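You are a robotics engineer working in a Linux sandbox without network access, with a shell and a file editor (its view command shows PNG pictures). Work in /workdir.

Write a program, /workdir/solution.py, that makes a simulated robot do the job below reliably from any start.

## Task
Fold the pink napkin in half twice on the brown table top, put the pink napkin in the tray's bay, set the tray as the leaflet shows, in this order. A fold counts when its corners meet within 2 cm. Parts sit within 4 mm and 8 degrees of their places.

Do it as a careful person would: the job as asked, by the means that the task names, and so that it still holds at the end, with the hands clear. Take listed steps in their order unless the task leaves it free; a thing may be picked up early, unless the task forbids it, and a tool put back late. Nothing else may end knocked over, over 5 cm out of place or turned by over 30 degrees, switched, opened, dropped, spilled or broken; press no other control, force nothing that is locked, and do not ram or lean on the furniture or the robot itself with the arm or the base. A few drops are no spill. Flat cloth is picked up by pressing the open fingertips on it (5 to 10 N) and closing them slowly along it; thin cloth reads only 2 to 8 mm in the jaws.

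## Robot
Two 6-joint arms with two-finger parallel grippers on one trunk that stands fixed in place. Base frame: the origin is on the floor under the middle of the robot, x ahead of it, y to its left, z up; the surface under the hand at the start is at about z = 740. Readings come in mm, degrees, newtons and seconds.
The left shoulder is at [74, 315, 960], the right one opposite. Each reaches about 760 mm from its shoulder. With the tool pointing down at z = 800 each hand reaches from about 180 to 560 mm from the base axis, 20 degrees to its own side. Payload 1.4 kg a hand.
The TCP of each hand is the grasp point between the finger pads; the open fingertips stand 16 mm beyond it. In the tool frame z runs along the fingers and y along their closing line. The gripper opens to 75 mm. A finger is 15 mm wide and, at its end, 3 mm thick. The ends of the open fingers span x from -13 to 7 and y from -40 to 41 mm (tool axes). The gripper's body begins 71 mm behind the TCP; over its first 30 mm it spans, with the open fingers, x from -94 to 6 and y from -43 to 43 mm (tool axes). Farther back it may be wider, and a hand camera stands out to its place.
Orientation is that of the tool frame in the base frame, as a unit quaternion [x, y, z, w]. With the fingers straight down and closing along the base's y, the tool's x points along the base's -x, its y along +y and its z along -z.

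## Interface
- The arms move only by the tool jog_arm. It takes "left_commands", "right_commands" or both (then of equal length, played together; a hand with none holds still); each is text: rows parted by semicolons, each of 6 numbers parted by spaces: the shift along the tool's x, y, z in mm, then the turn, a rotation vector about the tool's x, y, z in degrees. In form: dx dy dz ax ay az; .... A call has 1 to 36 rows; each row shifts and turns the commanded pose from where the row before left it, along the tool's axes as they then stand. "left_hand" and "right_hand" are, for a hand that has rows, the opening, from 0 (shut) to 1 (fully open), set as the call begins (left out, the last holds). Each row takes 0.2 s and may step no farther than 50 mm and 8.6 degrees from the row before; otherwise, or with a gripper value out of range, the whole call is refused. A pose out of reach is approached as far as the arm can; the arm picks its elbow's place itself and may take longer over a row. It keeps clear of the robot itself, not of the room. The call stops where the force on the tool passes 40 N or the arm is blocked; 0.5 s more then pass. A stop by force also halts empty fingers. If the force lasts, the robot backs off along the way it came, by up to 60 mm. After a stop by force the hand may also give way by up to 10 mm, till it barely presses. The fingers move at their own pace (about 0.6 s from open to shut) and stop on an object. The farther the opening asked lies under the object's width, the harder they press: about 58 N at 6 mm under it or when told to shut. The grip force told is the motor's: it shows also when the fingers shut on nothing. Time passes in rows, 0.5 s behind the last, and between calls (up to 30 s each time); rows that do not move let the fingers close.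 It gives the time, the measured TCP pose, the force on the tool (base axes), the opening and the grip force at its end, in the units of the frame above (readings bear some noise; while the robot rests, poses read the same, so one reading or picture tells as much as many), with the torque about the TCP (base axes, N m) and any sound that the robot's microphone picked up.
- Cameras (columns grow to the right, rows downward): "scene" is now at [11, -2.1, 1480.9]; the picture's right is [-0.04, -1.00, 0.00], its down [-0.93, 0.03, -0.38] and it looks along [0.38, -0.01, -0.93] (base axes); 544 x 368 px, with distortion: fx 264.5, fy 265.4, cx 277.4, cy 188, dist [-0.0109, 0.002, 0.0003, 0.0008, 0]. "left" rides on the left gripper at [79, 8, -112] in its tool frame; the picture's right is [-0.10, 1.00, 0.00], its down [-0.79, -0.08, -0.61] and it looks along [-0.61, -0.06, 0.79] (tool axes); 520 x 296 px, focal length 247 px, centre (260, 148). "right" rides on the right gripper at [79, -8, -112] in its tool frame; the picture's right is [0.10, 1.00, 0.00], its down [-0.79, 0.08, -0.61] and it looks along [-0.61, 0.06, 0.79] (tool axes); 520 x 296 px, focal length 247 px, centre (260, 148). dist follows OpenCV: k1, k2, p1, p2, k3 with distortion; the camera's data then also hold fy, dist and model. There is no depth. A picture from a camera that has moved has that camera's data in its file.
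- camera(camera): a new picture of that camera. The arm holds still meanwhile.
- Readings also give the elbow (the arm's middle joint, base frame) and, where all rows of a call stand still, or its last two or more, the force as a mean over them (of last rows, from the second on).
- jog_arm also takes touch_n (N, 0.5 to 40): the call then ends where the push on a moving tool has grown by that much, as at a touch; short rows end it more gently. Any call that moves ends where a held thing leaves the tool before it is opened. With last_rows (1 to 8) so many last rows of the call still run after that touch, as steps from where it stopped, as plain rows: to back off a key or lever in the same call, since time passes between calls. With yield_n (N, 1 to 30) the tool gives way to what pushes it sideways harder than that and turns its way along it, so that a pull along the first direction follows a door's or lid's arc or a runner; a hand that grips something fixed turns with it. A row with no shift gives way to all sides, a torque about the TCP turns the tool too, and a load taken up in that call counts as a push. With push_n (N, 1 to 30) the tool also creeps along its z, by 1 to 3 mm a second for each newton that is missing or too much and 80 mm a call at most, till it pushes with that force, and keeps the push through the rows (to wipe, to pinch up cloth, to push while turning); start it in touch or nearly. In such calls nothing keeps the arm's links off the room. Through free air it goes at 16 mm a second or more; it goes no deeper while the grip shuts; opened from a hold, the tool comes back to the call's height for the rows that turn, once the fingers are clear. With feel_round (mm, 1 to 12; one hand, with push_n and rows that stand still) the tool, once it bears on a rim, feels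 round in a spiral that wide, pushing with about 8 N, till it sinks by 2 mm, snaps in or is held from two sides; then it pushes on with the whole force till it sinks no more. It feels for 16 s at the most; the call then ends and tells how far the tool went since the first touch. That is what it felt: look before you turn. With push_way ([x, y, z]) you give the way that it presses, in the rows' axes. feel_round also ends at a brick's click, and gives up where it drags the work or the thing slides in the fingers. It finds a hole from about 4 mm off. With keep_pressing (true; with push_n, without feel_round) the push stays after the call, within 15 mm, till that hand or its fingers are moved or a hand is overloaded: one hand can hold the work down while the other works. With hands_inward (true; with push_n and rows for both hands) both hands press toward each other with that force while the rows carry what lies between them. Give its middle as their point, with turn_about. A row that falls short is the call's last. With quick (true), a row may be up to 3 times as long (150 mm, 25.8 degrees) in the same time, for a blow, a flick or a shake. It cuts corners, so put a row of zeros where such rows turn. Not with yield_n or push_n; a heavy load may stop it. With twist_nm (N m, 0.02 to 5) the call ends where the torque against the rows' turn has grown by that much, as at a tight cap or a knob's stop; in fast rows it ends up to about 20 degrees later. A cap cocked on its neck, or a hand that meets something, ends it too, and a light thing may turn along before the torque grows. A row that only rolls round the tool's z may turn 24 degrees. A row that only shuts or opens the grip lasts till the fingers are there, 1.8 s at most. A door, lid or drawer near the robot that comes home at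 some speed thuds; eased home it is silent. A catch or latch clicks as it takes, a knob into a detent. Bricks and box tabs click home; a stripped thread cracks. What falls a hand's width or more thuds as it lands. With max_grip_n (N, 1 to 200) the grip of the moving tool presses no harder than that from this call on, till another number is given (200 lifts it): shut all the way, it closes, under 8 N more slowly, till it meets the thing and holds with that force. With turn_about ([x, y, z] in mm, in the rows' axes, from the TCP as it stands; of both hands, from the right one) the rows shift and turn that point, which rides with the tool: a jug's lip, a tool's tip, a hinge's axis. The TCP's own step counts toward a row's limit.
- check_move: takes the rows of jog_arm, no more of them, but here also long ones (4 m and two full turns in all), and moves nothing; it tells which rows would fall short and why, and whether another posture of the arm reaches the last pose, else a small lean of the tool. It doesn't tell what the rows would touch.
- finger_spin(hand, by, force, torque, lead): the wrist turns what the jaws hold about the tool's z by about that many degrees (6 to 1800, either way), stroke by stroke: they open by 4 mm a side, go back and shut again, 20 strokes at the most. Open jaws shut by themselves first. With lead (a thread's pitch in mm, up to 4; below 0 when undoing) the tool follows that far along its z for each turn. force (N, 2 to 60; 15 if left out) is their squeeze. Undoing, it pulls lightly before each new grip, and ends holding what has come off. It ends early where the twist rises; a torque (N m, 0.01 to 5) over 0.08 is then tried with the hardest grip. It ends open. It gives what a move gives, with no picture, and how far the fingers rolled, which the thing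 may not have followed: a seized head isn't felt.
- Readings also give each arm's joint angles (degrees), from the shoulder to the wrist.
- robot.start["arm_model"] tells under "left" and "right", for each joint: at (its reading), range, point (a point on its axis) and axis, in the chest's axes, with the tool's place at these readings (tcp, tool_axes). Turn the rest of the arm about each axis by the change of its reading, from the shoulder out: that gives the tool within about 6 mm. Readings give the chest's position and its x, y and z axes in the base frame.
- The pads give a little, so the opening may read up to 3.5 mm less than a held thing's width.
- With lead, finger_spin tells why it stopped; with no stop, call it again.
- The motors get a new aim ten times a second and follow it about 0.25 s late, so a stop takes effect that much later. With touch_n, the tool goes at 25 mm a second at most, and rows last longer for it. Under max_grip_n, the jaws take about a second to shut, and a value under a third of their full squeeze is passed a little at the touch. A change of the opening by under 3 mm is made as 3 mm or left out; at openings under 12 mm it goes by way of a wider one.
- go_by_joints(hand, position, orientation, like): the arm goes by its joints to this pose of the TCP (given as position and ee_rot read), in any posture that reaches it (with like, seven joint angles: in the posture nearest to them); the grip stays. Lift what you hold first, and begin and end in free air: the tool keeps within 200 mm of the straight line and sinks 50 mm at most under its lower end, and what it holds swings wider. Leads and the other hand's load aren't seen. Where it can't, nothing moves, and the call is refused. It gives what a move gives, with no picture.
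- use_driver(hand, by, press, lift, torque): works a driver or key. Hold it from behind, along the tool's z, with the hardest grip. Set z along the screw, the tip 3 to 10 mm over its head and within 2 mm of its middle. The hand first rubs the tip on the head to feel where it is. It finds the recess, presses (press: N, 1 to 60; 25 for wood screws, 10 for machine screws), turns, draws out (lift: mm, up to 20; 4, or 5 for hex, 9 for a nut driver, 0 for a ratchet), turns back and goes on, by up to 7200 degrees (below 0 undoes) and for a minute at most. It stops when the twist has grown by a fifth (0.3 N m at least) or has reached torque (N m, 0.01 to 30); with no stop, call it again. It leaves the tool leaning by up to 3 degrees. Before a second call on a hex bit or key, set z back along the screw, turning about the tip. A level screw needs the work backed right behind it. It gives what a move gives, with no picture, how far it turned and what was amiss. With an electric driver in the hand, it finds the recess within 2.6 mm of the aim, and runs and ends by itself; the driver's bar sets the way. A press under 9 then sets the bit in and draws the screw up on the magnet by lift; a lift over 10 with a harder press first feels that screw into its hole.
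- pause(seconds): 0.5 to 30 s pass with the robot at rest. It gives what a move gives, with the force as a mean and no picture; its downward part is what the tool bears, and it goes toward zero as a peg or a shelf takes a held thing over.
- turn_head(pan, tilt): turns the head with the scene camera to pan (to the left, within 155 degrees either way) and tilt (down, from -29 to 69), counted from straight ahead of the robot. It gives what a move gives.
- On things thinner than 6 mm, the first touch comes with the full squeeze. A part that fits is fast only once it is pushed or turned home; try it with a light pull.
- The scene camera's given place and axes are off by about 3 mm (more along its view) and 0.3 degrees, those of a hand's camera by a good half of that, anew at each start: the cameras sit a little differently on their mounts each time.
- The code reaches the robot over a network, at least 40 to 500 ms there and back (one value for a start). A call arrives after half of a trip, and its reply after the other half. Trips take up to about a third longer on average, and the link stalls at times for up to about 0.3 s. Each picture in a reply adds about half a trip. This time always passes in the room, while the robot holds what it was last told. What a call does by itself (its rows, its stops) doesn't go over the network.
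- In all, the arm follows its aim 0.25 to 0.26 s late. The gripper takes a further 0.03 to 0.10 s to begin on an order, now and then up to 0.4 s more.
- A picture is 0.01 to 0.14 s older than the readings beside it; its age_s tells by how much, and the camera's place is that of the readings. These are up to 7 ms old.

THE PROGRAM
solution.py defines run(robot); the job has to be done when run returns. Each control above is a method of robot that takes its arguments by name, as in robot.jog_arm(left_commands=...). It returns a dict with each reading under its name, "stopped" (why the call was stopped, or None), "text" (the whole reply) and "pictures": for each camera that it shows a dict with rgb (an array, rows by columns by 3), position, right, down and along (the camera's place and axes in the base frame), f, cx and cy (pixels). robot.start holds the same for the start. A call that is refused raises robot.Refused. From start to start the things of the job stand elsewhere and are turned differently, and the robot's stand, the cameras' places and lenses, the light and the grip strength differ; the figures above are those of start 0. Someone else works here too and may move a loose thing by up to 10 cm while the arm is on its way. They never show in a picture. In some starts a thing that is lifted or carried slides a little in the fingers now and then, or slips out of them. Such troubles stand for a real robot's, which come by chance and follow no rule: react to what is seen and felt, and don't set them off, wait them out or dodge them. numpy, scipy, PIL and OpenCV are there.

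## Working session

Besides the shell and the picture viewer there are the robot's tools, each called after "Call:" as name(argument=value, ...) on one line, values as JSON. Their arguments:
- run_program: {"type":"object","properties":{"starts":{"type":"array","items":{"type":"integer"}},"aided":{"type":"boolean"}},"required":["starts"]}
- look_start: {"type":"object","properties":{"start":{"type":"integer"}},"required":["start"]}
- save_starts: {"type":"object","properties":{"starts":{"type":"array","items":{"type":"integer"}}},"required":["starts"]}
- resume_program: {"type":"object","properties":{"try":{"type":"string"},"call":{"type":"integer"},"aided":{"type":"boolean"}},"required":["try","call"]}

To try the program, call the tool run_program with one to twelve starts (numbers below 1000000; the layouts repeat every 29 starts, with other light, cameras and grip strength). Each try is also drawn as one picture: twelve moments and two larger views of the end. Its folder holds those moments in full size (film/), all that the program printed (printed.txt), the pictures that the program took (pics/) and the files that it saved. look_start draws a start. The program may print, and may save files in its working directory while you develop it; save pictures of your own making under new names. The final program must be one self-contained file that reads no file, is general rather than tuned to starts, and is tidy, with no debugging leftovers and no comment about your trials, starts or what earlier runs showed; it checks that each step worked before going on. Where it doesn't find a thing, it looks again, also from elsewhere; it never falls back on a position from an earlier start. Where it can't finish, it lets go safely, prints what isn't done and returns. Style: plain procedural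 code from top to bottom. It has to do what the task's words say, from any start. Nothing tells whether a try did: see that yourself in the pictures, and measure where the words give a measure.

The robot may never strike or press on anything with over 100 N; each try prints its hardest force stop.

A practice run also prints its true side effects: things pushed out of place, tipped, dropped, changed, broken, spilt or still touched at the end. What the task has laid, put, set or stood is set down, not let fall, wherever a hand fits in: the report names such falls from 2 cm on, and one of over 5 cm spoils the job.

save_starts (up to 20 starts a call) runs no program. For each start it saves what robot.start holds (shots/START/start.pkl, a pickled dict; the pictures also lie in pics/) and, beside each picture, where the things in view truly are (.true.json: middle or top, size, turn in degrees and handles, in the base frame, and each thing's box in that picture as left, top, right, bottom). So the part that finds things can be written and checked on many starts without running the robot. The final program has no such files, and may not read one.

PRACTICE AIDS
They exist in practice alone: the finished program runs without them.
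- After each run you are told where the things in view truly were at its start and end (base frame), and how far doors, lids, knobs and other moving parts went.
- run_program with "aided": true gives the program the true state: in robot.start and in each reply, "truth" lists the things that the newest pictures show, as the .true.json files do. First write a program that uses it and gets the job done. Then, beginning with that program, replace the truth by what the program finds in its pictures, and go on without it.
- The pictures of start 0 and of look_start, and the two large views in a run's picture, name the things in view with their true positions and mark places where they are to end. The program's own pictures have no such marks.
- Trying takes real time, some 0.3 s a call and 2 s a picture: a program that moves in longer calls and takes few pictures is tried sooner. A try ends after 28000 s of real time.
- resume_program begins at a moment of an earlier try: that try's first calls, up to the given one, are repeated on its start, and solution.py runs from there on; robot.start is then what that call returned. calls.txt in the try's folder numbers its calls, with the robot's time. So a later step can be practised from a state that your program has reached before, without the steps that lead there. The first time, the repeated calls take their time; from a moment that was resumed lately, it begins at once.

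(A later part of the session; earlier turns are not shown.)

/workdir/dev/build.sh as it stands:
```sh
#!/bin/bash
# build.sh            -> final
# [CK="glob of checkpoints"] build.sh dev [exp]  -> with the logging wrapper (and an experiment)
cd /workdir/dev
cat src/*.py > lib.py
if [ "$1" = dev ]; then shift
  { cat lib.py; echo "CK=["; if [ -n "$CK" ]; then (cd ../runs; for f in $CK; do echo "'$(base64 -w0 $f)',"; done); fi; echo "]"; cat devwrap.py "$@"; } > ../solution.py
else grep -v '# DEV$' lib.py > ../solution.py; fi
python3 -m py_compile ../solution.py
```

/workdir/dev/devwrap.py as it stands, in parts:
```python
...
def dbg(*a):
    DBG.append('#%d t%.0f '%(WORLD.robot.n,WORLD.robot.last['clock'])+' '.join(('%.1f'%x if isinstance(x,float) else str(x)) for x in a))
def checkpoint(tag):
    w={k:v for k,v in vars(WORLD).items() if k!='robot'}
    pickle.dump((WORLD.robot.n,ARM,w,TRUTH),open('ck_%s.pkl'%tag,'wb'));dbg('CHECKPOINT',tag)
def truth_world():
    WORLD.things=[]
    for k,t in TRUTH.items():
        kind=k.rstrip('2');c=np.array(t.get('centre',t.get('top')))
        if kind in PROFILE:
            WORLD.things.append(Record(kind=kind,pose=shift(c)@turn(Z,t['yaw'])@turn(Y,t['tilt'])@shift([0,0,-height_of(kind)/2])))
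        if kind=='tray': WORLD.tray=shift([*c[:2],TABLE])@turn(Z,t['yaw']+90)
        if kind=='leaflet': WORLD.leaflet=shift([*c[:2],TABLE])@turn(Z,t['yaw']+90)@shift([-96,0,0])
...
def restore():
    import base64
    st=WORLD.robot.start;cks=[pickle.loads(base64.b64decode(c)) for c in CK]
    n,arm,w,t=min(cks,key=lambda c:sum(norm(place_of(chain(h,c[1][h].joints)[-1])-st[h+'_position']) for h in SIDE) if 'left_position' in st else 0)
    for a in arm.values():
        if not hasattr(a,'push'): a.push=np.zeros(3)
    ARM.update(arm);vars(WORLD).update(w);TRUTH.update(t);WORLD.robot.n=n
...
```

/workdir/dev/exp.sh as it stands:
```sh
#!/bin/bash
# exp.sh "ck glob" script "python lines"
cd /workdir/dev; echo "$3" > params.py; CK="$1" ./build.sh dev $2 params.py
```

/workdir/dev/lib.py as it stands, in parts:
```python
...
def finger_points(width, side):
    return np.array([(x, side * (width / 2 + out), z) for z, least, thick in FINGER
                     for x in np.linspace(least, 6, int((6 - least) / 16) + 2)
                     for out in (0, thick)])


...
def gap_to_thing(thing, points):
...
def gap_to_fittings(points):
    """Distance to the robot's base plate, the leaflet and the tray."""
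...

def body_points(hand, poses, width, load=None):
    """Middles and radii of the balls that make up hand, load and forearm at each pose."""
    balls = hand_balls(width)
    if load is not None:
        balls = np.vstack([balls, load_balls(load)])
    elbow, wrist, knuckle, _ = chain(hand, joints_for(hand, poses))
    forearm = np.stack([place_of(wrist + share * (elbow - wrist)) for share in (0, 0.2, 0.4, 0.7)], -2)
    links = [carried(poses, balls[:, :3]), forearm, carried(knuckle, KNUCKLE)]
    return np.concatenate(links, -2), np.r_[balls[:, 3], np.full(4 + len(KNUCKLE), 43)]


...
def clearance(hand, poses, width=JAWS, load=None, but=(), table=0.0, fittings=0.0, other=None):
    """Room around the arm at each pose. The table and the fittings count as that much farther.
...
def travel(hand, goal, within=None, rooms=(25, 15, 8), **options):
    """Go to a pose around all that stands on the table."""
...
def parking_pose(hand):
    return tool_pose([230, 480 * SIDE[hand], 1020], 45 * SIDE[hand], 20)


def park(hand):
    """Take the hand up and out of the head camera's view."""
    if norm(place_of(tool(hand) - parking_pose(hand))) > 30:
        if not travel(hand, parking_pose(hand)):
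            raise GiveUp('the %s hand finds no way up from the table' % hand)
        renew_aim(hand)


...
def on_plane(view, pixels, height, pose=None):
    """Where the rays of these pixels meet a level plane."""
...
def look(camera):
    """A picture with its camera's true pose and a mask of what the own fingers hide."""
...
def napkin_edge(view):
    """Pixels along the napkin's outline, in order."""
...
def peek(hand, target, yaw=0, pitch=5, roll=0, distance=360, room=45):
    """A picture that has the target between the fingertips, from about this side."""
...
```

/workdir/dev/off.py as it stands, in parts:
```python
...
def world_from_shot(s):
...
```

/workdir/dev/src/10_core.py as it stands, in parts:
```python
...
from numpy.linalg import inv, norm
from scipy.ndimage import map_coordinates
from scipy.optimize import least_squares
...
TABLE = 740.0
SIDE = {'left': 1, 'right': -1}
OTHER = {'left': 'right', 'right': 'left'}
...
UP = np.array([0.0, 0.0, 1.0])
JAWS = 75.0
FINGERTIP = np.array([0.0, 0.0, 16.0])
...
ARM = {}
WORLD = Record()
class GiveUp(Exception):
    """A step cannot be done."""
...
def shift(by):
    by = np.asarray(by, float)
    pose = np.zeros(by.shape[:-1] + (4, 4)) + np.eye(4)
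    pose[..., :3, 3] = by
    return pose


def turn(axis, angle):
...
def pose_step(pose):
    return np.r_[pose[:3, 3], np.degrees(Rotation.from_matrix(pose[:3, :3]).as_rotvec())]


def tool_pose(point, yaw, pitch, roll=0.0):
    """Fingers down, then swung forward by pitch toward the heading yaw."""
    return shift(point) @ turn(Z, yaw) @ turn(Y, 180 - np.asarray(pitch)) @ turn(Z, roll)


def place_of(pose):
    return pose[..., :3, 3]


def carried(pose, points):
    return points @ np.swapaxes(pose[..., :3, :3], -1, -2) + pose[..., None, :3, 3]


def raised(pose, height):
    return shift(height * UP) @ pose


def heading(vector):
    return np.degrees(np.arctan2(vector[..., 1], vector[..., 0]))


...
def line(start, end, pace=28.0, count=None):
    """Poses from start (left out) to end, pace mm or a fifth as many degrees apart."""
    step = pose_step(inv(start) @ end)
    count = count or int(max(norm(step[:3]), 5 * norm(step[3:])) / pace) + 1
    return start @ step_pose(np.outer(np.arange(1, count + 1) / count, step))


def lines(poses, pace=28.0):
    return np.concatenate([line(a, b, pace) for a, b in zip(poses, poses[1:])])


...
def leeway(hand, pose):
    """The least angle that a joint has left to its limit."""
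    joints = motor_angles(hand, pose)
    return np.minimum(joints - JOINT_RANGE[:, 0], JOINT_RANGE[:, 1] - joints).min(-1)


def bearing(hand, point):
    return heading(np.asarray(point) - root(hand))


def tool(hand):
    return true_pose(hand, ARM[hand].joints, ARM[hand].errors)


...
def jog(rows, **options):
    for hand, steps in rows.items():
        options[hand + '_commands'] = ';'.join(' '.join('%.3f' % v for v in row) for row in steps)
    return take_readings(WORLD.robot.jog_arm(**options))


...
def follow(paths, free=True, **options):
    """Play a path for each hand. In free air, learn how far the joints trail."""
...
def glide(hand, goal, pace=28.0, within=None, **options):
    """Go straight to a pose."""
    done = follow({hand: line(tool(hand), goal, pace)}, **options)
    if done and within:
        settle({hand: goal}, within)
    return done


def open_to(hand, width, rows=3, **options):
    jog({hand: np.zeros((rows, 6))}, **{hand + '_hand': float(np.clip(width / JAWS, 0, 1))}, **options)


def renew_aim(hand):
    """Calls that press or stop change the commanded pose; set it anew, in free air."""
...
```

```bash
cd /workdir/dev; cp src/40_napkin.py old_40_napkin.py; cat > src/40_napkin.py <<'E'

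# ---------------------------------------------------------------- the napkin

NAPKIN = 324.0
PINCH_WIDTH = 50.0
# Where the hands take the strip, from the right end of its crease: (across, along).
CREASE_HOLD, CORNER_HOLD = np.array([16.0, 36, 0]), np.array([126.0, 20, 0])


def flat_pose(point, yaw):
    return shift([point[0], point[1], TABLE]) @ turn(Z, yaw)


def napkin_outline():
    view = look('scene')
    return on_plane(view, napkin_edge(view), TABLE + 2)


def edge_at(points, axis, way, low=-999, high=999):
    """Where an outline ends along an axis, going this way, between two values of the other axis."""
    reach = way * points[(points[:, 1 - axis] > low) & (points[:, 1 - axis] < high), axis]
    return way * np.median(reach[reach > np.percentile(reach, 97) - 14]) if len(reach) > 3 else np.nan


def napkin_frame(outline):
    """The level pose in the middle of the near edge, with the napkin's depth and width."""
    frame = flat_pose(outline.mean(0), (cv2.minAreaRect(outline[:, :2].astype(np.float32))[2] + 45) % 90 - 45)
    for _ in range(2):
        local = carried(inv(frame), outline)
        right, left = (edge_at(local, Y, way) for way in (-1, 1))
        inner = (right + left) / 2
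        nears = edge_at(local, X, -1, right, inner), edge_at(local, X, -1, inner, left)
        skew = np.degrees(2 * (nears[0] - nears[1]) / (left - right))
        frame = frame @ shift([np.mean(nears), inner, 0]) @ turn(Z, skew)
    return frame, edge_at(carried(inv(frame), outline), X, 1), left - right


def tip_pose(point, yaw, pitch):
    """The tool pose whose fingertips touch down at this point."""
    pose = tool_pose(point, yaw, pitch)
    lean = (UP @ pose[..., :3, :3])[..., :1]
    return pose @ shift(np.array([1.5, 0, 0]) - FINGERTIP + np.clip(lean / 0.1, -1, 1) * [7.5, 0, 0])


def leaning(pose, toward, angle):
    """The pose with the hand leant over toward a heading, about its fingertips."""
    tip = shift(place_of(pose @ shift(FINGERTIP))) @ turn(Z, toward)
    return tip @ turn(Y, angle) @ inv(tip) @ pose


def eased(hand, path):
    """The path with the hand leant toward its shoulder wherever the joints need that."""
    tilts, back = np.arange(0, 56, 4), bearing(hand, place_of(path)) + 180
    slack = np.minimum(leeway(hand, leaning(path, back, tilts[:, None])), 8)
    need = gaussian_filter1d(maximum_filter1d(tilts[slack.argmax(0)], 7).astype(float), 1.3)
    return leaning(path, back, need)


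def room_for_both(paths, width=12):
    return min(clearance(hand, paths[hand][::2], width, table=20, other=paths[OTHER[hand]][::2]).min()
               for hand in SIDE)


def room_on_table(frame, low, high):
    """How far a patch keeps from the table's front edge and from all that stands on the table."""
    points = carried(frame, np.array(list(product(*np.linspace(low, high, 12).T, [8]))))
    gaps = [points[:, 0] - WORLD.table_front, gap_to_fittings(points)]
    return np.min(gaps + [gap_to_thing(thing, points) for thing in WORLD.things])


def approach(hand, pose, width, height=25):
    open_to(hand, width)
    if not travel(hand, raised(pose, height), within=1.5):
        raise GiveUp('the %s hand finds no way to the napkin' % hand)


def lift_off(hands, height=22):
    for hand in hands:
        ARM[hand].push = np.zeros(3)
    follow({hand: line(tool(hand), raised(tool(hand), height), count=5) for hand in hands}, free=False)
    for hand in hands:
        renew_aim(hand)


def pinch(grips, force=7):
    """Press the open fingertips on the cloth and close them along it."""
    follow({hand: line(tool(hand), raised(grip, 8), count=4) for hand, grip in grips.items()})
    follow({hand: line(raised(grip, 8), raised(grip, -2), count=4) for hand, grip in grips.items()}, free=False)
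    for hand in grips:
        ARM[hand].push = -force * UP
    follow({hand: [raised(grip, -2)] for hand, grip in grips.items()}, free=False)
    jog({hand: np.zeros((14, 6)) for hand in grips}, push_n=force, **{hand + '_hand': 0.0 for hand in grips})
    lift_off(grips, 12)


def holds_cloth(hand):
    return 1.0 < ARM[hand].width < 14


def lay_paths(start, end, width, hang, way, lean, pitches):
    """Paths that lift the napkin by a line across it and lay it down again, this line leading."""
    paths = {}
    for (hand, side), pitch in zip(SIDE.items(), pitches):
        grip = tip_pose([0, side * (width / 2 - 11), 1], -90 * side, pitch)
        held = leaning(shift([0, 2 * side, 0]) @ grip, 180, lean)
        keys = [start @ raised(grip, 12), start @ shift([(way > 0) * 80, 0, hang + 15]) @ held,
                end @ shift([-way * (hang + 25), 0, hang + 12]) @ held, end @ raised(held, 7)]
        counts = int(hang / 12), 10, int(hang / 9) + 8
        paths[hand] = np.concatenate([[start @ grip]] + [line(*leg, count=count) for *leg, count
                                                         in zip(keys, keys[1:], counts)])
        paths[hand][1:] = eased(hand, paths[hand][1:])
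    return paths


def plan_lay(start, ends, width, hang, way, leans):
    """The paths to the first of these ends that leave the hands room."""
    choices = []
    for hand, side in SIDE.items():
        pitches = np.array([0, 10, 20, 30])
        grips = start @ tip_pose(np.tile([0, side * (width / 2 - 11), 1.0], (4, 1)), -90 * side, pitches)
        room = clearance(hand, grips, PINCH_WIDTH, table=20, other=parking_pose(OTHER[hand]))
        choices.append(pitches[(room > 7) & (leeway(hand, grips) > 6)])
    for end, pitches, lean in product(ends[:12], sorted(product(*choices), key=sum), leans):
        paths = lay_paths(start, end, width, hang, way, lean, pitches)
        if room_for_both(paths) > 7:
            dbg('lay', pose_step(end)[[0, 1, 5]], pitches, lean)  # DEV
            return paths
    return None


def lift_and_lay(paths, draw_off):
    for hand, path in paths.items():
        approach(hand, path[0], PINCH_WIDTH)
    pinch({hand: path[0] for hand, path in paths.items()})
    r4('pinched')  # DEV
    follow({hand: path[1:] for hand, path in paths.items()})
    r4('laid')  # DEV
    jog({hand: np.zeros((3, 6)) for hand in SIDE}, left_hand=16 / JAWS, right_hand=16 / JAWS)
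    follow({hand: lines([path[-1], shift(draw_off) @ path[-1], shift(draw_off + 45 * UP) @ path[-1]], 8)
            for hand, path in paths.items()})
    for hand in SIDE:
        park(hand)
    r4('free')  # DEV


def places_to_lay(near, goal_x, low, high, rate):
    """Level poses about the napkin's place whose patch has room, the best rated first."""
    ends = [flat_pose([goal_x + x, near[1, 3] + y], heading(WORLD.tray[:3, 0]))
            for x, y in product(range(-60, 121, 20), range(-12, 37, 8))]
    rooms = np.array([room_on_table(end, low, high) for end in ends])
    rated = [(rate(end) + min(room, 20), end) for end, room in zip(ends, rooms) if room > 4]
    return [end for _, end in sorted(rated, key=lambda entry: -entry[0])]


def turn_napkin_over():
    """Its corners nest best when the folds are made from its other side."""
    near, _, width = napkin_frame(napkin_outline())
    row = NAPKIN / 6
    hang = NAPKIN - row - PINCH_WIDTH / 2
    ends = places_to_lay(near, max(WORLD.table_front + 30, 245) + hang + 25, (-hang - 30, -width / 2),
                         (5, width / 2), lambda end: -0.2 * abs(end[0, 3] - 520))
    paths = plan_lay(near @ shift([row, 0, 0]), ends, width, hang, 1, (0, 15))
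    lift_and_lay(paths, np.zeros(3))


def first_fold():
    near, depth, width = napkin_frame(napkin_outline())
    dbg('flat', pose_step(near)[[0, 1, 5]], depth, width)  # DEV
    hang = (NAPKIN - PINCH_WIDTH) / 2
    ends = places_to_lay(near, 370, (-14, -width / 2), (NAPKIN / 2, width / 2),
                         lambda end: min(hold_room(end @ shift([-10, -width / 2, 0])), 14) - 0.05 * abs(end[0, 3] - 370))
    paths = plan_lay(near @ shift([NAPKIN / 2, 0, 0]), ends, width, hang, -1, (30, 15))
    lift_and_lay(paths, -30 * paths['left'][-1][:3, 1] * 0 + np.array([-30, 0, 3]))


def scoop_pose(point, yaw, lean, width, swing=0):
    """The hand on its side, with its lower fingertip at this point."""
    pose = tool_pose(point, yaw, lean, 90) @ turn(Y, swing) @ shift([1.5, width / 2, -16])
    return raised(pose, point[2] - carried(pose, finger_points(width, -1))[:, 2].min())


def hold_poses(strip):
    """Where the left hand scoops the crease, and where the right one goes under the end and stops."""
    return (strip @ scoop_pose(CREASE_HOLD, YN, LN, 30),
            strip @ scoop_pose([ENTER, CORNER_HOLD[1] + NLEFT * 0.7, 0], 102, 40, 50, -15),
            strip @ scoop_pose(CORNER_HOLD, 102, 40, 50, -15))


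def hold_room(strip):
    crease, entry, corner = hold_poses(strip)
    left = np.array([shift(-30 * strip[:3, 0]) @ crease, crease])
    right = np.array([shift(-30 * strip[:3, 1] + 8 * UP) @ entry, corner])
    return min(clearance(hand, poses, 40, table=20, other=parking_pose(OTHER[hand])).min()
               for hand, poses in zip(SIDE, (left, right)))


def feel_table(hand, pose):
    """Touch down at a pose on the table. Gives how much higher the table seems there."""
    follow({hand: line(tool(hand), raised(pose, -10), count=8)}, free=False)
    return carried(tool(hand), finger_points(ARM[hand].width, -1))[:, 2].min() - TABLE


def slide_to(hand, goal):
    """Slide a fingertip along the table, making up for what friction holds it back."""
    follow({hand: line(tool(hand), goal, 5)}, free=False)
    aim = goal
    for _ in range(3):
        miss = np.minimum(place_of(goal - tool(hand)), [99, 99, 0])
        if norm(miss) > 2:
            aim = shift(0.7 * miss) @ aim
            follow({hand: [aim]}, free=False)


def clamp(hand, pose, width):
    """Bring the upper finger down on what lies on the lower one."""
    end = pose @ shift([0, 6 - width / 2, 0])
    follow({hand: line(pose, end, count=3)}, free=False, **{hand + '_hand': 12 / JAWS})
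    open_to(hand, 0, 4)
    return holds_cloth(hand)


def scoop(hand, pose, width, run_up):
    """Slide the lower finger under a crease and take it."""
    start = shift(-run_up) @ pose
    approach(hand, start, width, 18)
    pose = raised(pose, feel_table(hand, start))
    slide_to(hand, pose)
    return clamp(hand, raised(pose, 3), width)


def take_strip_end():
    """The left hand lifts the crease, so that the right one gets under both layers of the end."""
    outline = napkin_outline()
    near, _, width = napkin_frame(outline)
    local = carried(inv(near), outline)
    end = edge_at(local, Y, -1, 40, 140)
    strip = near @ shift([edge_at(local, X, -1, end + 15, end + 60) - 4, end, 0])
    across, along = strip[:3, 0], strip[:3, 1]
    crease, entry, corner = hold_poses(strip)
    dbg('strip', pose_step(strip)[[0, 1, 5]], 'A', carried(inv(strip), C()[1:3]).ravel(), 'room', hold_room(strip))  # DEV
    assert scoop('left', crease, 30, 30 * across)
    r4('crease')  # DEV
    held = tool('left')
    glide('left', shift(LIFT * UP + NLEFT * along + NFAR * across) @ leaning(held, heading(along), TILT), 8)
    start = shift(-32 * along + 8 * UP) @ entry
    approach('right', start, 50)
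    follow({'right': lines([tool('right'), start, raised(entry, 3)], 7)})
    look('right')  # DEV
    height = feel_table('right', entry) + 2
    glide('right', raised(entry, height), 6)
    r4('in')  # DEV
    follow({'right': line(tool('right'), raised(corner, height), count=16),
            'left': line(tool('left'), raised(held, 4), count=16)})
    look('right')  # DEV
    assert clamp('right', raised(corner, height), 50)
    r4('corner')  # DEV
    return strip


def fingertips(hand):
    return place_of(tool(hand) @ shift(FINGERTIP - [1.5, 0, 0]))


def carry_paths(strip, goals):
    """Arcs over the strip's middle. The left hand rolls, as when turning a page."""
    angles = np.linspace(0, np.pi, 37)[1:]
    shares, paths = 0.35 * (1 - np.cos(angles)) + 0.3 * angles / np.pi, {}
    for hand, goal in goals.items():
        start = fingertips(hand)
        height = ARC * norm(goal - start) / 2 - 20
        points = start + np.outer(shares, goal - start) + np.outer(height * np.sin(angles), UP)
        yaw = heading(strip[:3, 0])
        if hand == 'left':
            turned = np.clip((angles / np.pi - 0.05) / 0.8, 0, 1)
            poses = tool_pose(points, yaw + YN + (YEND - YN) * turned, LN + 15 * np.sin(angles), 90 + (ROLL - 90) * turned)
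        else:
            poses = tool_pose(points, yaw + 102, 40 - 25 * shares, 90) @ turn(Y, -15)
        paths[hand] = eased(hand, poses @ shift([1.5, 0, 0] - FINGERTIP))
    return paths


def second_fold(strip):
    across, along = strip[:3, 0], strip[:3, 1]
    pull = -PULL * along + 35 * UP
    follow({hand: lines([tool(hand), raised(tool(hand), 25), shift(pull) @ tool(hand)], 7) for hand in SIDE})
    r4('pulled')  # DEV
    look('scene')
    end = carried(inv(strip), C()[[0, 3]]).mean(0)
    dbg('end', end, 'tips', carried(inv(strip), np.array([fingertips(h) for h in SIDE])).ravel())  # DEV
    side = end[0] - NAPKIN / 2
    goals = carried(strip, np.array([[side + CREASE_HOLD[0], end[1] - CREASE_HOLD[1] - NSHORT, 26],
                                     [side + CORNER_HOLD[0] + 5, end[1] - CORNER_HOLD[1] - FSHORT, 12]]))
    paths = carry_paths(strip, dict(zip(SIDE, goals)))
    dbg('carry room', room_for_both(paths, 2))  # DEV
    follow({hand: path[:20] for hand, path in paths.items()})
    look('left');r4('apex')  # DEV
    follow({hand: path[20:] for hand, path in paths.items()})
    look('left');look('right');r4('landed')  # DEV
    jog({hand: np.zeros((3, 6)) for hand in SIDE}, left_hand=14 / JAWS, right_hand=14 / JAWS)
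    ways = {'left': [-32 * across + 8 * UP, -36 * across + 50 * UP], 'right': [SWEEP * along + 14 * UP, SWEEP * along + 55 * UP]}
    follow({hand: lines([path[-1]] + [shift(by) @ path[-1] for by in ways[hand]], 6) for hand, path in paths.items()})
    r4('open')  # DEV
    for hand in SIDE:
        park(hand)
    r4('folded')  # DEV
E
sed -i 's/from scipy.ndimage import map_coordinates/from scipy.ndimage import gaussian_filter1d, map_coordinates, maximum_filter1d/' src/10_core.py
cat >> devwrap.py <<'E'
def C(): return np.array(TRUTH['napkin']['own_corners'])
def r4(tag):
    c=C();r=c-c[0];d=norm(c[:,None]-c[None],axis=-1)
    s=('c3',r[3].astype(int),'c1',r[1].astype(int),'c2-c1',(c[2]-c[1]).astype(int)) if d.max()>100 else ('x',r[:,0].astype(int),'y',r[:,1].astype(int),'z',r[:,2].astype(int),'MAX',d.max())
    dbg(tag,'c0',c[0].astype(int),*s,'top',TRUTH['napkin']['top_z']-740,[ARM[h].width for h in SIDE])
E
cat > x25.py <<'E'
YN,LN,ENTER,LIFT,NLEFT,NFAR,TILT,ARC,YEND,ROLL,PULL,NSHORT,FSHORT,SWEEP=-20,40,55,42,12,10,30,0.85,-12,-75,50,4,6,15
def body(robot):
    restore();truth_world();WORLD.table_front=WORLD.tray[0,3]-180
    if START<1: turn_napkin_over();checkpoint('flip')
    if START<2: first_fold();checkpoint('fold1')
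    if START<3: WORLD.strip=take_strip_end();checkpoint('held')
    second_fold(WORLD.strip);checkpoint('fold2');look('scene');peek('right',C().mean(0)-[80,80,0],0,10,0,240,20)
E
./exp.sh "013*/ck_cal.pkl 014*/ck_cal.pkl" "x25.py" "START=0"
cat > t.py <<'E'
from off import *
exec(open('x25.py').read().split('def body')[0],L.__dict__)
for s in range(29):
    nap=world_from_shot(s);WORLD.things=[t for t in WORLD.things if t.kind!='rose'];t0=time.time()
    o=np.concatenate([np.linspace(a,b,60) for a,b in zip(nap,np.roll(nap,-1,0))]);L.napkin_outline=lambda:o
    out=[];L.dbg=lambda *a: out.append(a[1:]);P=[]
    L.lift_and_lay=lambda p,d:P.append(p)
    turn_napkin_over()
    if P[0]:
        e=flat_pose(out[0][0],out[0][0][2]);nap=carried(e,np.array([[-270,162,0],[-270,-162,0],[0,-162,0],[0,162,0.]]));o=np.concatenate([np.linspace(a,b,60) for a,b in zip(nap,np.roll(nap,-1,0))])
        try: first_fold();e=flat_pose(out[2][0],out[2][0][2]);out.append(hold_room(e@shift([-10,-162,0])).round())
        except TypeError: out.append('FAIL')
        del out[1]
    print(s,str(out).replace('array','').replace('np.int64','').replace('np.float64','').replace(' ',''),'%.1f'%(time.time()-t0))
E
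python3 t.py
```

```text
0 [(([520.,96.4,0.]),((0),(0)),0),'FAIL'] 0.3
1 [] 0.0
2 [(([570.,-58.,0.]),((0),(0)),0),'FAIL'] 0.5
3 [(([515.,46.4,0.]),((0),(0)),0),(([370.,82.4,0.]),((0),(0)),30),(15.0)] 0.4
4 [(([620.,-10.3,0.]),((10),(0)),0),'FAIL'] 0.5
5 [(([520.,-55.8,0.]),((0),(0)),0),'FAIL'] 0.3
6 [(([620.,53.3,0.]),((10),(0)),0),'FAIL'] 0.8
7 [(([610.,90.1,0.]),((0),(0)),0),'FAIL'] 1.2
8 [] 2.6
9 [(([570.,-95.6,0.]),((0),(0)),15),(([370.,-83.6,0.]),((0),(0)),30),(15.0)] 1.4
10 [(([570.,-103.6,0.]),((0),(0)),15),(([370.,-91.6,0.]),((0),(0)),30),(13.0)] 0.5
11 [(([520.,46.4,0.]),((0),(0)),0),(([370.,66.4,0.]),((0),(0)),30),(15.0)] 0.4
12 [] 0.0
13 [(([570.,-47.9,0.]),((0),(0)),0),'FAIL'] 0.3
14 [(([620.,-103.6,0.]),((20),(0)),0),'FAIL'] 0.7
15 [] 0.0
16 [(([620.,-3.6,0.]),((0),(0)),0),(([370.,16.4,0.]),((0),(0)),30),(15.0)] 0.5
17 [(([520.,-103.6,0.]),((0),(0)),0),(([370.,-83.6,0.]),((0),(0)),30),(15.0)] 0.4
18 [(([620.,23.,0.]),((20),(0)),0),'FAIL'] 4.1
19 [] 0.0
20 [(([570.,40.1,0.]),((0),(0)),0),(([370.,68.1,0.]),((0),(0)),30),(16.0)] 0.5
21 [(([620.,-7.1,0.]),((0),(0)),15),(([370.,20.9,0.]),((0),(0)),30),(17.0)] 0.5
22 [(([620.,96.4,0.]),((0),(0)),0),(([370.,116.4,0.]),((0),(10)),30),(15.0)] 0.4
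23 [(([520.,-103.6,0.]),((0),(0)),0),(([390.,-83.6,0.]),((0),(0)),15),(15.0)] 2.4
24 [] 0.0
25 [] 0.0
26 [(([520.,-13.8,0.]),((10),(0)),0),(([370.,-25.8,0.]),((10),(0)),30),(15.0)] 4.8
27 [(([515.,-53.6,0.]),((0),(0)),0),(([370.,-17.6,0.]),((0),(0)),30),(15.0)] 0.3
28 [(([640.,62.4,0.]),((0),(0)),15),'FAIL'] 1.4
```

```bash
cd /workdir/dev; ls; wc -l src/*.py; cat src/10_core.py
```

```text
boxcal.py
build.sh
cal.pkl
cal.py
cal2.py
devwrap.py
e1.py
e2.py
e3.py
e4.py
e5.py
e6.py
e7.py
ef.py
exp.sh
g_left.png
g_right.png
head.py
kin.py
kin0.py
lg.py
lib.py
m.png
mont.py
off.py
old_40_napkin.py
params.py
see.sh
src
t.py
t2.py
t_cal.py
t_cal2.py
t_gap.py
t_k.py
t_k2.py
tab.py
x1.py
x10.py
x10h.py
x11.py
x12.py
x13.py
x14.py
x15.py
x16.py
x16h.py
x17.py
x18.py
x19.py
x2.py
x20.py
x21.py
x21h.py
x22h.py
x23h.py
x24.py
x25.py
x3.py
x4.py
x5.py
x6.py
x7.py
x8.py
x9.py
  277 src/10_core.py
  185 src/20_plan.py
  172 src/30_vision.py
   96 src/34_find.py
  305 src/40_napkin.py
 1035 total
"""Fold the napkin twice, lay it in the tray's bay, then set the tray as the leaflet shows.

Lengths are in mm and angles in degrees. A pose is a 4 x 4 matrix in the base frame.
"""
from itertools import product
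from types import SimpleNamespace as Record

import cv2
import numpy as np
from numpy.linalg import inv, norm
from scipy.ndimage import gaussian_filter1d, map_coordinates, maximum_filter1d
from scipy.optimize import least_squares
from scipy.spatial.transform import Rotation

TABLE = 740.0
SIDE = {'left': 1, 'right': -1}
OTHER = {'left': 'right', 'right': 'left'}
X, Y, Z = 0, 1, 2
UP = np.array([0.0, 0.0, 1.0])
JAWS = 75.0
FINGERTIP = np.array([0.0, 0.0, 16.0])
CAMERA = np.array([79.0, 0.0, -112.0])
JOINT_STIFFNESS = np.array([1.4, 1.4, 1.4, 0.19, 0.19, 0.19])  # N m a degree
JOINT_RANGE = np.array([[-148, 173], [-88, 118], [22, 175], [-88, 88], [2, 178], [-118, 118]])

ARM = {}
WORLD = Record()


class GiveUp(Exception):
    """A step cannot be done."""


# ---------------------------------------------------------------- poses

def shift(by):
    by = np.asarray(by, float)
    pose = np.zeros(by.shape[:-1] + (4, 4)) + np.eye(4)
    pose[..., :3, 3] = by
    return pose


def turn(axis, angle):
    angle = np.radians(angle)
    i, j = (axis + 1) % 3, (axis + 2) % 3
    pose = np.zeros(np.shape(angle) + (4, 4)) + np.eye(4)
    pose[..., i, i] = pose[..., j, j] = np.cos(angle)
    pose[..., j, i] = np.sin(angle)
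    pose[..., i, j] = -np.sin(angle)
    return pose


def step_pose(step):
    """The pose of a shift and a rotation vector."""
    pose = shift(step[..., :3])
    pose[..., :3, :3] = Rotation.from_rotvec(np.radians(step[..., 3:])).as_matrix()
    return pose


def pose_step(pose):
    return np.r_[pose[:3, 3], np.degrees(Rotation.from_matrix(pose[:3, :3]).as_rotvec())]


def tool_pose(point, yaw, pitch, roll=0.0):
    """Fingers down, then swung forward by pitch toward the heading yaw."""
    return shift(point) @ turn(Z, yaw) @ turn(Y, 180 - np.asarray(pitch)) @ turn(Z, roll)


def place_of(pose):
    return pose[..., :3, 3]


def carried(pose, points):
    return points @ np.swapaxes(pose[..., :3, :3], -1, -2) + pose[..., None, :3, 3]


def raised(pose, height):
    return shift(height * UP) @ pose


def heading(vector):
    return np.degrees(np.arctan2(vector[..., 1], vector[..., 0]))


def level(angle):
    angle = np.radians(angle)
    return np.stack([np.cos(angle), np.sin(angle), 0 * angle], -1)


def unit(vector):
    return vector / (norm(vector, axis=-1, keepdims=True) + 1e-9)


def line(start, end, pace=28.0, count=None):
    """Poses from start (left out) to end, pace mm or a fifth as many degrees apart."""
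    step = pose_step(inv(start) @ end)
    count = count or int(max(norm(step[:3]), 5 * norm(step[3:])) / pace) + 1
    return start @ step_pose(np.outer(np.arange(1, count + 1) / count, step))


def lines(poses, pace=28.0):
    return np.concatenate([line(a, b, pace) for a, b in zip(poses, poses[1:])])


# ---------------------------------------------------------------- kinematics

def root(hand):
    return np.array([60.0, 300.0 * SIDE[hand], 960.0])


def chain(hand, joints):
    """Poses of elbow, wrist, knuckle and tool."""
    side, q = SIDE[hand], np.moveaxis(joints, -1, 0)
    shoulder = shift(root(hand)) @ turn(Z, -side * q[0]) @ shift([20, 0, 0])
    elbow = shoulder @ turn(Y, q[1]) @ shift([0, 0, 264])
    wrist = elbow @ turn(Y, q[2] - 90) @ shift([245, 0, 60])
    knuckle = wrist @ turn(Y, q[3]) @ shift([74, 0, 0])
    flange = knuckle @ turn(Z, side * (q[4] - 90)) @ turn(X, -side * q[5])
    return elbow, wrist, knuckle, flange @ shift([166.3, 0, -44]) @ turn(Y, 90)


def joints_for(hand, pose):
    """Joint angles of a tool pose; out of reach, the elbow's angle leaves its range."""
    side = SIDE[hand]
    knuckle = place_of(pose @ shift([-44, 0, -166.3])) - root(hand)
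    yaw = heading(knuckle)
    flange = turn(Z, -yaw) @ pose @ turn(Y, -90)
    swing = np.degrees(np.arcsin(np.clip(flange[..., 1, 0], -1, 1)))
    dip = np.arctan2(-flange[..., 2, 0], flange[..., 0, 0])
    roll = np.degrees(np.arctan2(-flange[..., 1, 2], flange[..., 1, 1]))
    out = norm(knuckle[..., :2], axis=-1) - 20 - 74 * np.cos(dip)
    up = knuckle[..., 2] + 74 * np.sin(dip)
    upper, fore, span = 264.0, np.hypot(245, 60), np.hypot(out, up)
    lift = np.arccos(np.clip((upper ** 2 + span ** 2 - fore ** 2) / (2 * upper * span), -1, 1))
    bend = np.arccos(np.clip((span ** 2 - upper ** 2 - fore ** 2) / (2 * upper * fore), -1, 1))
    shoulder = np.degrees(np.arctan2(out, up) - lift)
    elbow = np.degrees(bend + np.arctan2(60, 245))
    wrist = np.degrees(dip) - shoulder - elbow + 90
    return np.stack([-side * yaw, shoulder, elbow, wrist, 90 + side * swing, -side * roll], -1)


def motor_angles(hand, pose):
    """What the motors read when the tool truly has this pose."""
    errors = ARM[hand].errors
    return joints_for(hand, shift(-errors[6:9]) @ pose) - errors[:6]


def true_pose(hand, joints, errors):
    return shift(errors[6:9]) @ chain(hand, joints + errors[:6])[-1]


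def leeway(hand, pose):
    """The least angle that a joint has left to its limit."""
    joints = motor_angles(hand, pose)
    return np.minimum(joints - JOINT_RANGE[:, 0], JOINT_RANGE[:, 1] - joints).min(-1)


def bearing(hand, point):
    return heading(np.asarray(point) - root(hand))


def tool(hand):
    return true_pose(hand, ARM[hand].joints, ARM[hand].errors)


# ---------------------------------------------------------------- motion

def start_arms(reply):
    """errors: joint offsets, shift of the arm's root and shift of its camera on the mount.

    aim is the commanded pose. The joints trail it by sag, and by play against their way.
    push is the force that the hand is to exert.
    """
    for hand in SIDE:
        ARM[hand] = Record(errors=np.zeros(12), sag=np.zeros(6), way=np.zeros(6), push=np.zeros(3),
                           load=None, play=np.array([0.25, 0.7, 0.5, 0.45, 0.45, 0.3]))
    take_readings(reply)
    for hand, arm in ARM.items():
        arm.aim = chain(hand, arm.joints)[-1]


def take_readings(reply):
    for hand, arm in ARM.items():
        pose = shift(reply[hand + '_position'])
        pose[:3, :3] = Rotation.from_quat(reply[hand + '_ee_rot']).as_matrix()
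        arm.joints = joints_for(hand, pose)
        arm.width = reply[hand + '_gripper_width']
        arm.squeeze = reply[hand + '_grasp_force']
        arm.force = np.array(reply[hand + '_ft_force'])
    return reply


def jog(rows, **options):
    for hand, steps in rows.items():
        options[hand + '_commands'] = ';'.join(' '.join('%.3f' % v for v in row) for row in steps)
    return take_readings(WORLD.robot.jog_arm(**options))


def lead_for(hand, joints, force):
    """How far the soft joints must be led for the fingertips to push with this force."""
    places = place_of(chain(hand, joints + 0.01 * np.eye(7, 6))[-1] @ shift(FINGERTIP))
    return (places[:6] - places[6]) @ force / np.radians(10) / JOINT_STIFFNESS


def rows_for(hand, poses):
    """Rows that take the tool through these poses, leading each joint by what it trails."""
    arm, rows = ARM[hand], []
    before = arm.joints
    for joints in motor_angles(hand, poses):
        arm.way = np.where(abs(joints - before) > 0.03, np.sign(joints - before), arm.way)
        lead = arm.sag + arm.play * arm.way + lead_for(hand, joints, arm.push)
        step = pose_step(inv(arm.aim) @ chain(hand, joints + lead)[-1])
        step = (step / max(1, norm(step[:3]) / 49, norm(step[3:]) / 8.4)).round(3)
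        arm.aim = arm.aim @ step_pose(step)
        rows.append(step)
        before = joints
    return rows


def follow(paths, free=True, **options):
    """Play a path for each hand. In free air, learn how far the joints trail."""
    count = max(len(path) for path in paths.values()) + 1
    paths = {hand: np.array(path)[np.minimum(np.arange(count), len(path) - 1)]
             for hand, path in paths.items()}
    for part in np.array_split(np.arange(count), (count + 35) // 36):
        reply = jog({hand: rows_for(hand, path[part]) for hand, path in paths.items()}, **options)
        if reply['stopped']:
            for hand in paths:
                ARM[hand].aim = chain(hand, ARM[hand].joints + ARM[hand].sag)[-1]
            return False
        if 'out of reach' in reply['text']:
            dbg('SHORT', [l for l in reply['text'].split('\n') if 'out of reach' in l])  # DEV
            for hand in paths:
                renew_aim(hand)
            return False
    for hand, path in paths.items():
        arm = ARM[hand]
        miss = np.clip(motor_angles(hand, path[-1]) - arm.joints, -2, 2) * free
        arm.sag = np.clip(arm.sag + 0.8 * miss, -5, 5)
        arm.play = np.clip(arm.play + 0.2 * np.clip(miss, -0.5, 0.5) * arm.way, 0.1, 1.3)
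    return True


def settle(goals, within=1.0):
    """Correct the hands until they read their goals."""
    for _ in range(6):
        misses = {hand: pose_step(inv(goal) @ tool(hand)) for hand, goal in goals.items()}
        off = {hand: [goals[hand]] for hand, miss in misses.items()
               if max(norm(miss[:3]), 2.5 * norm(miss[3:])) > within}
        if not off or not follow(off):
            return


def glide(hand, goal, pace=28.0, within=None, **options):
    """Go straight to a pose."""
    done = follow({hand: line(tool(hand), goal, pace)}, **options)
    if done and within:
        settle({hand: goal}, within)
    return done


def open_to(hand, width, rows=3, **options):
    jog({hand: np.zeros((rows, 6))}, **{hand + '_hand': float(np.clip(width / JAWS, 0, 1))}, **options)


def renew_aim(hand):
    """Calls that press or stop change the commanded pose; set it anew, in free air."""
    arm = ARM[hand]
    aim = chain(hand, arm.joints)[-1]
    try:
        take_readings(WORLD.robot.go_by_joints(
            hand=hand, position=place_of(aim).tolist(), like=np.insert(arm.joints, 2, 0).tolist(),
            orientation=Rotation.from_matrix(aim[:3, :3]).as_quat().tolist()))
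    except WORLD.robot.Refused:
        return
    arm.aim, arm.sag = aim, np.zeros(6)
```

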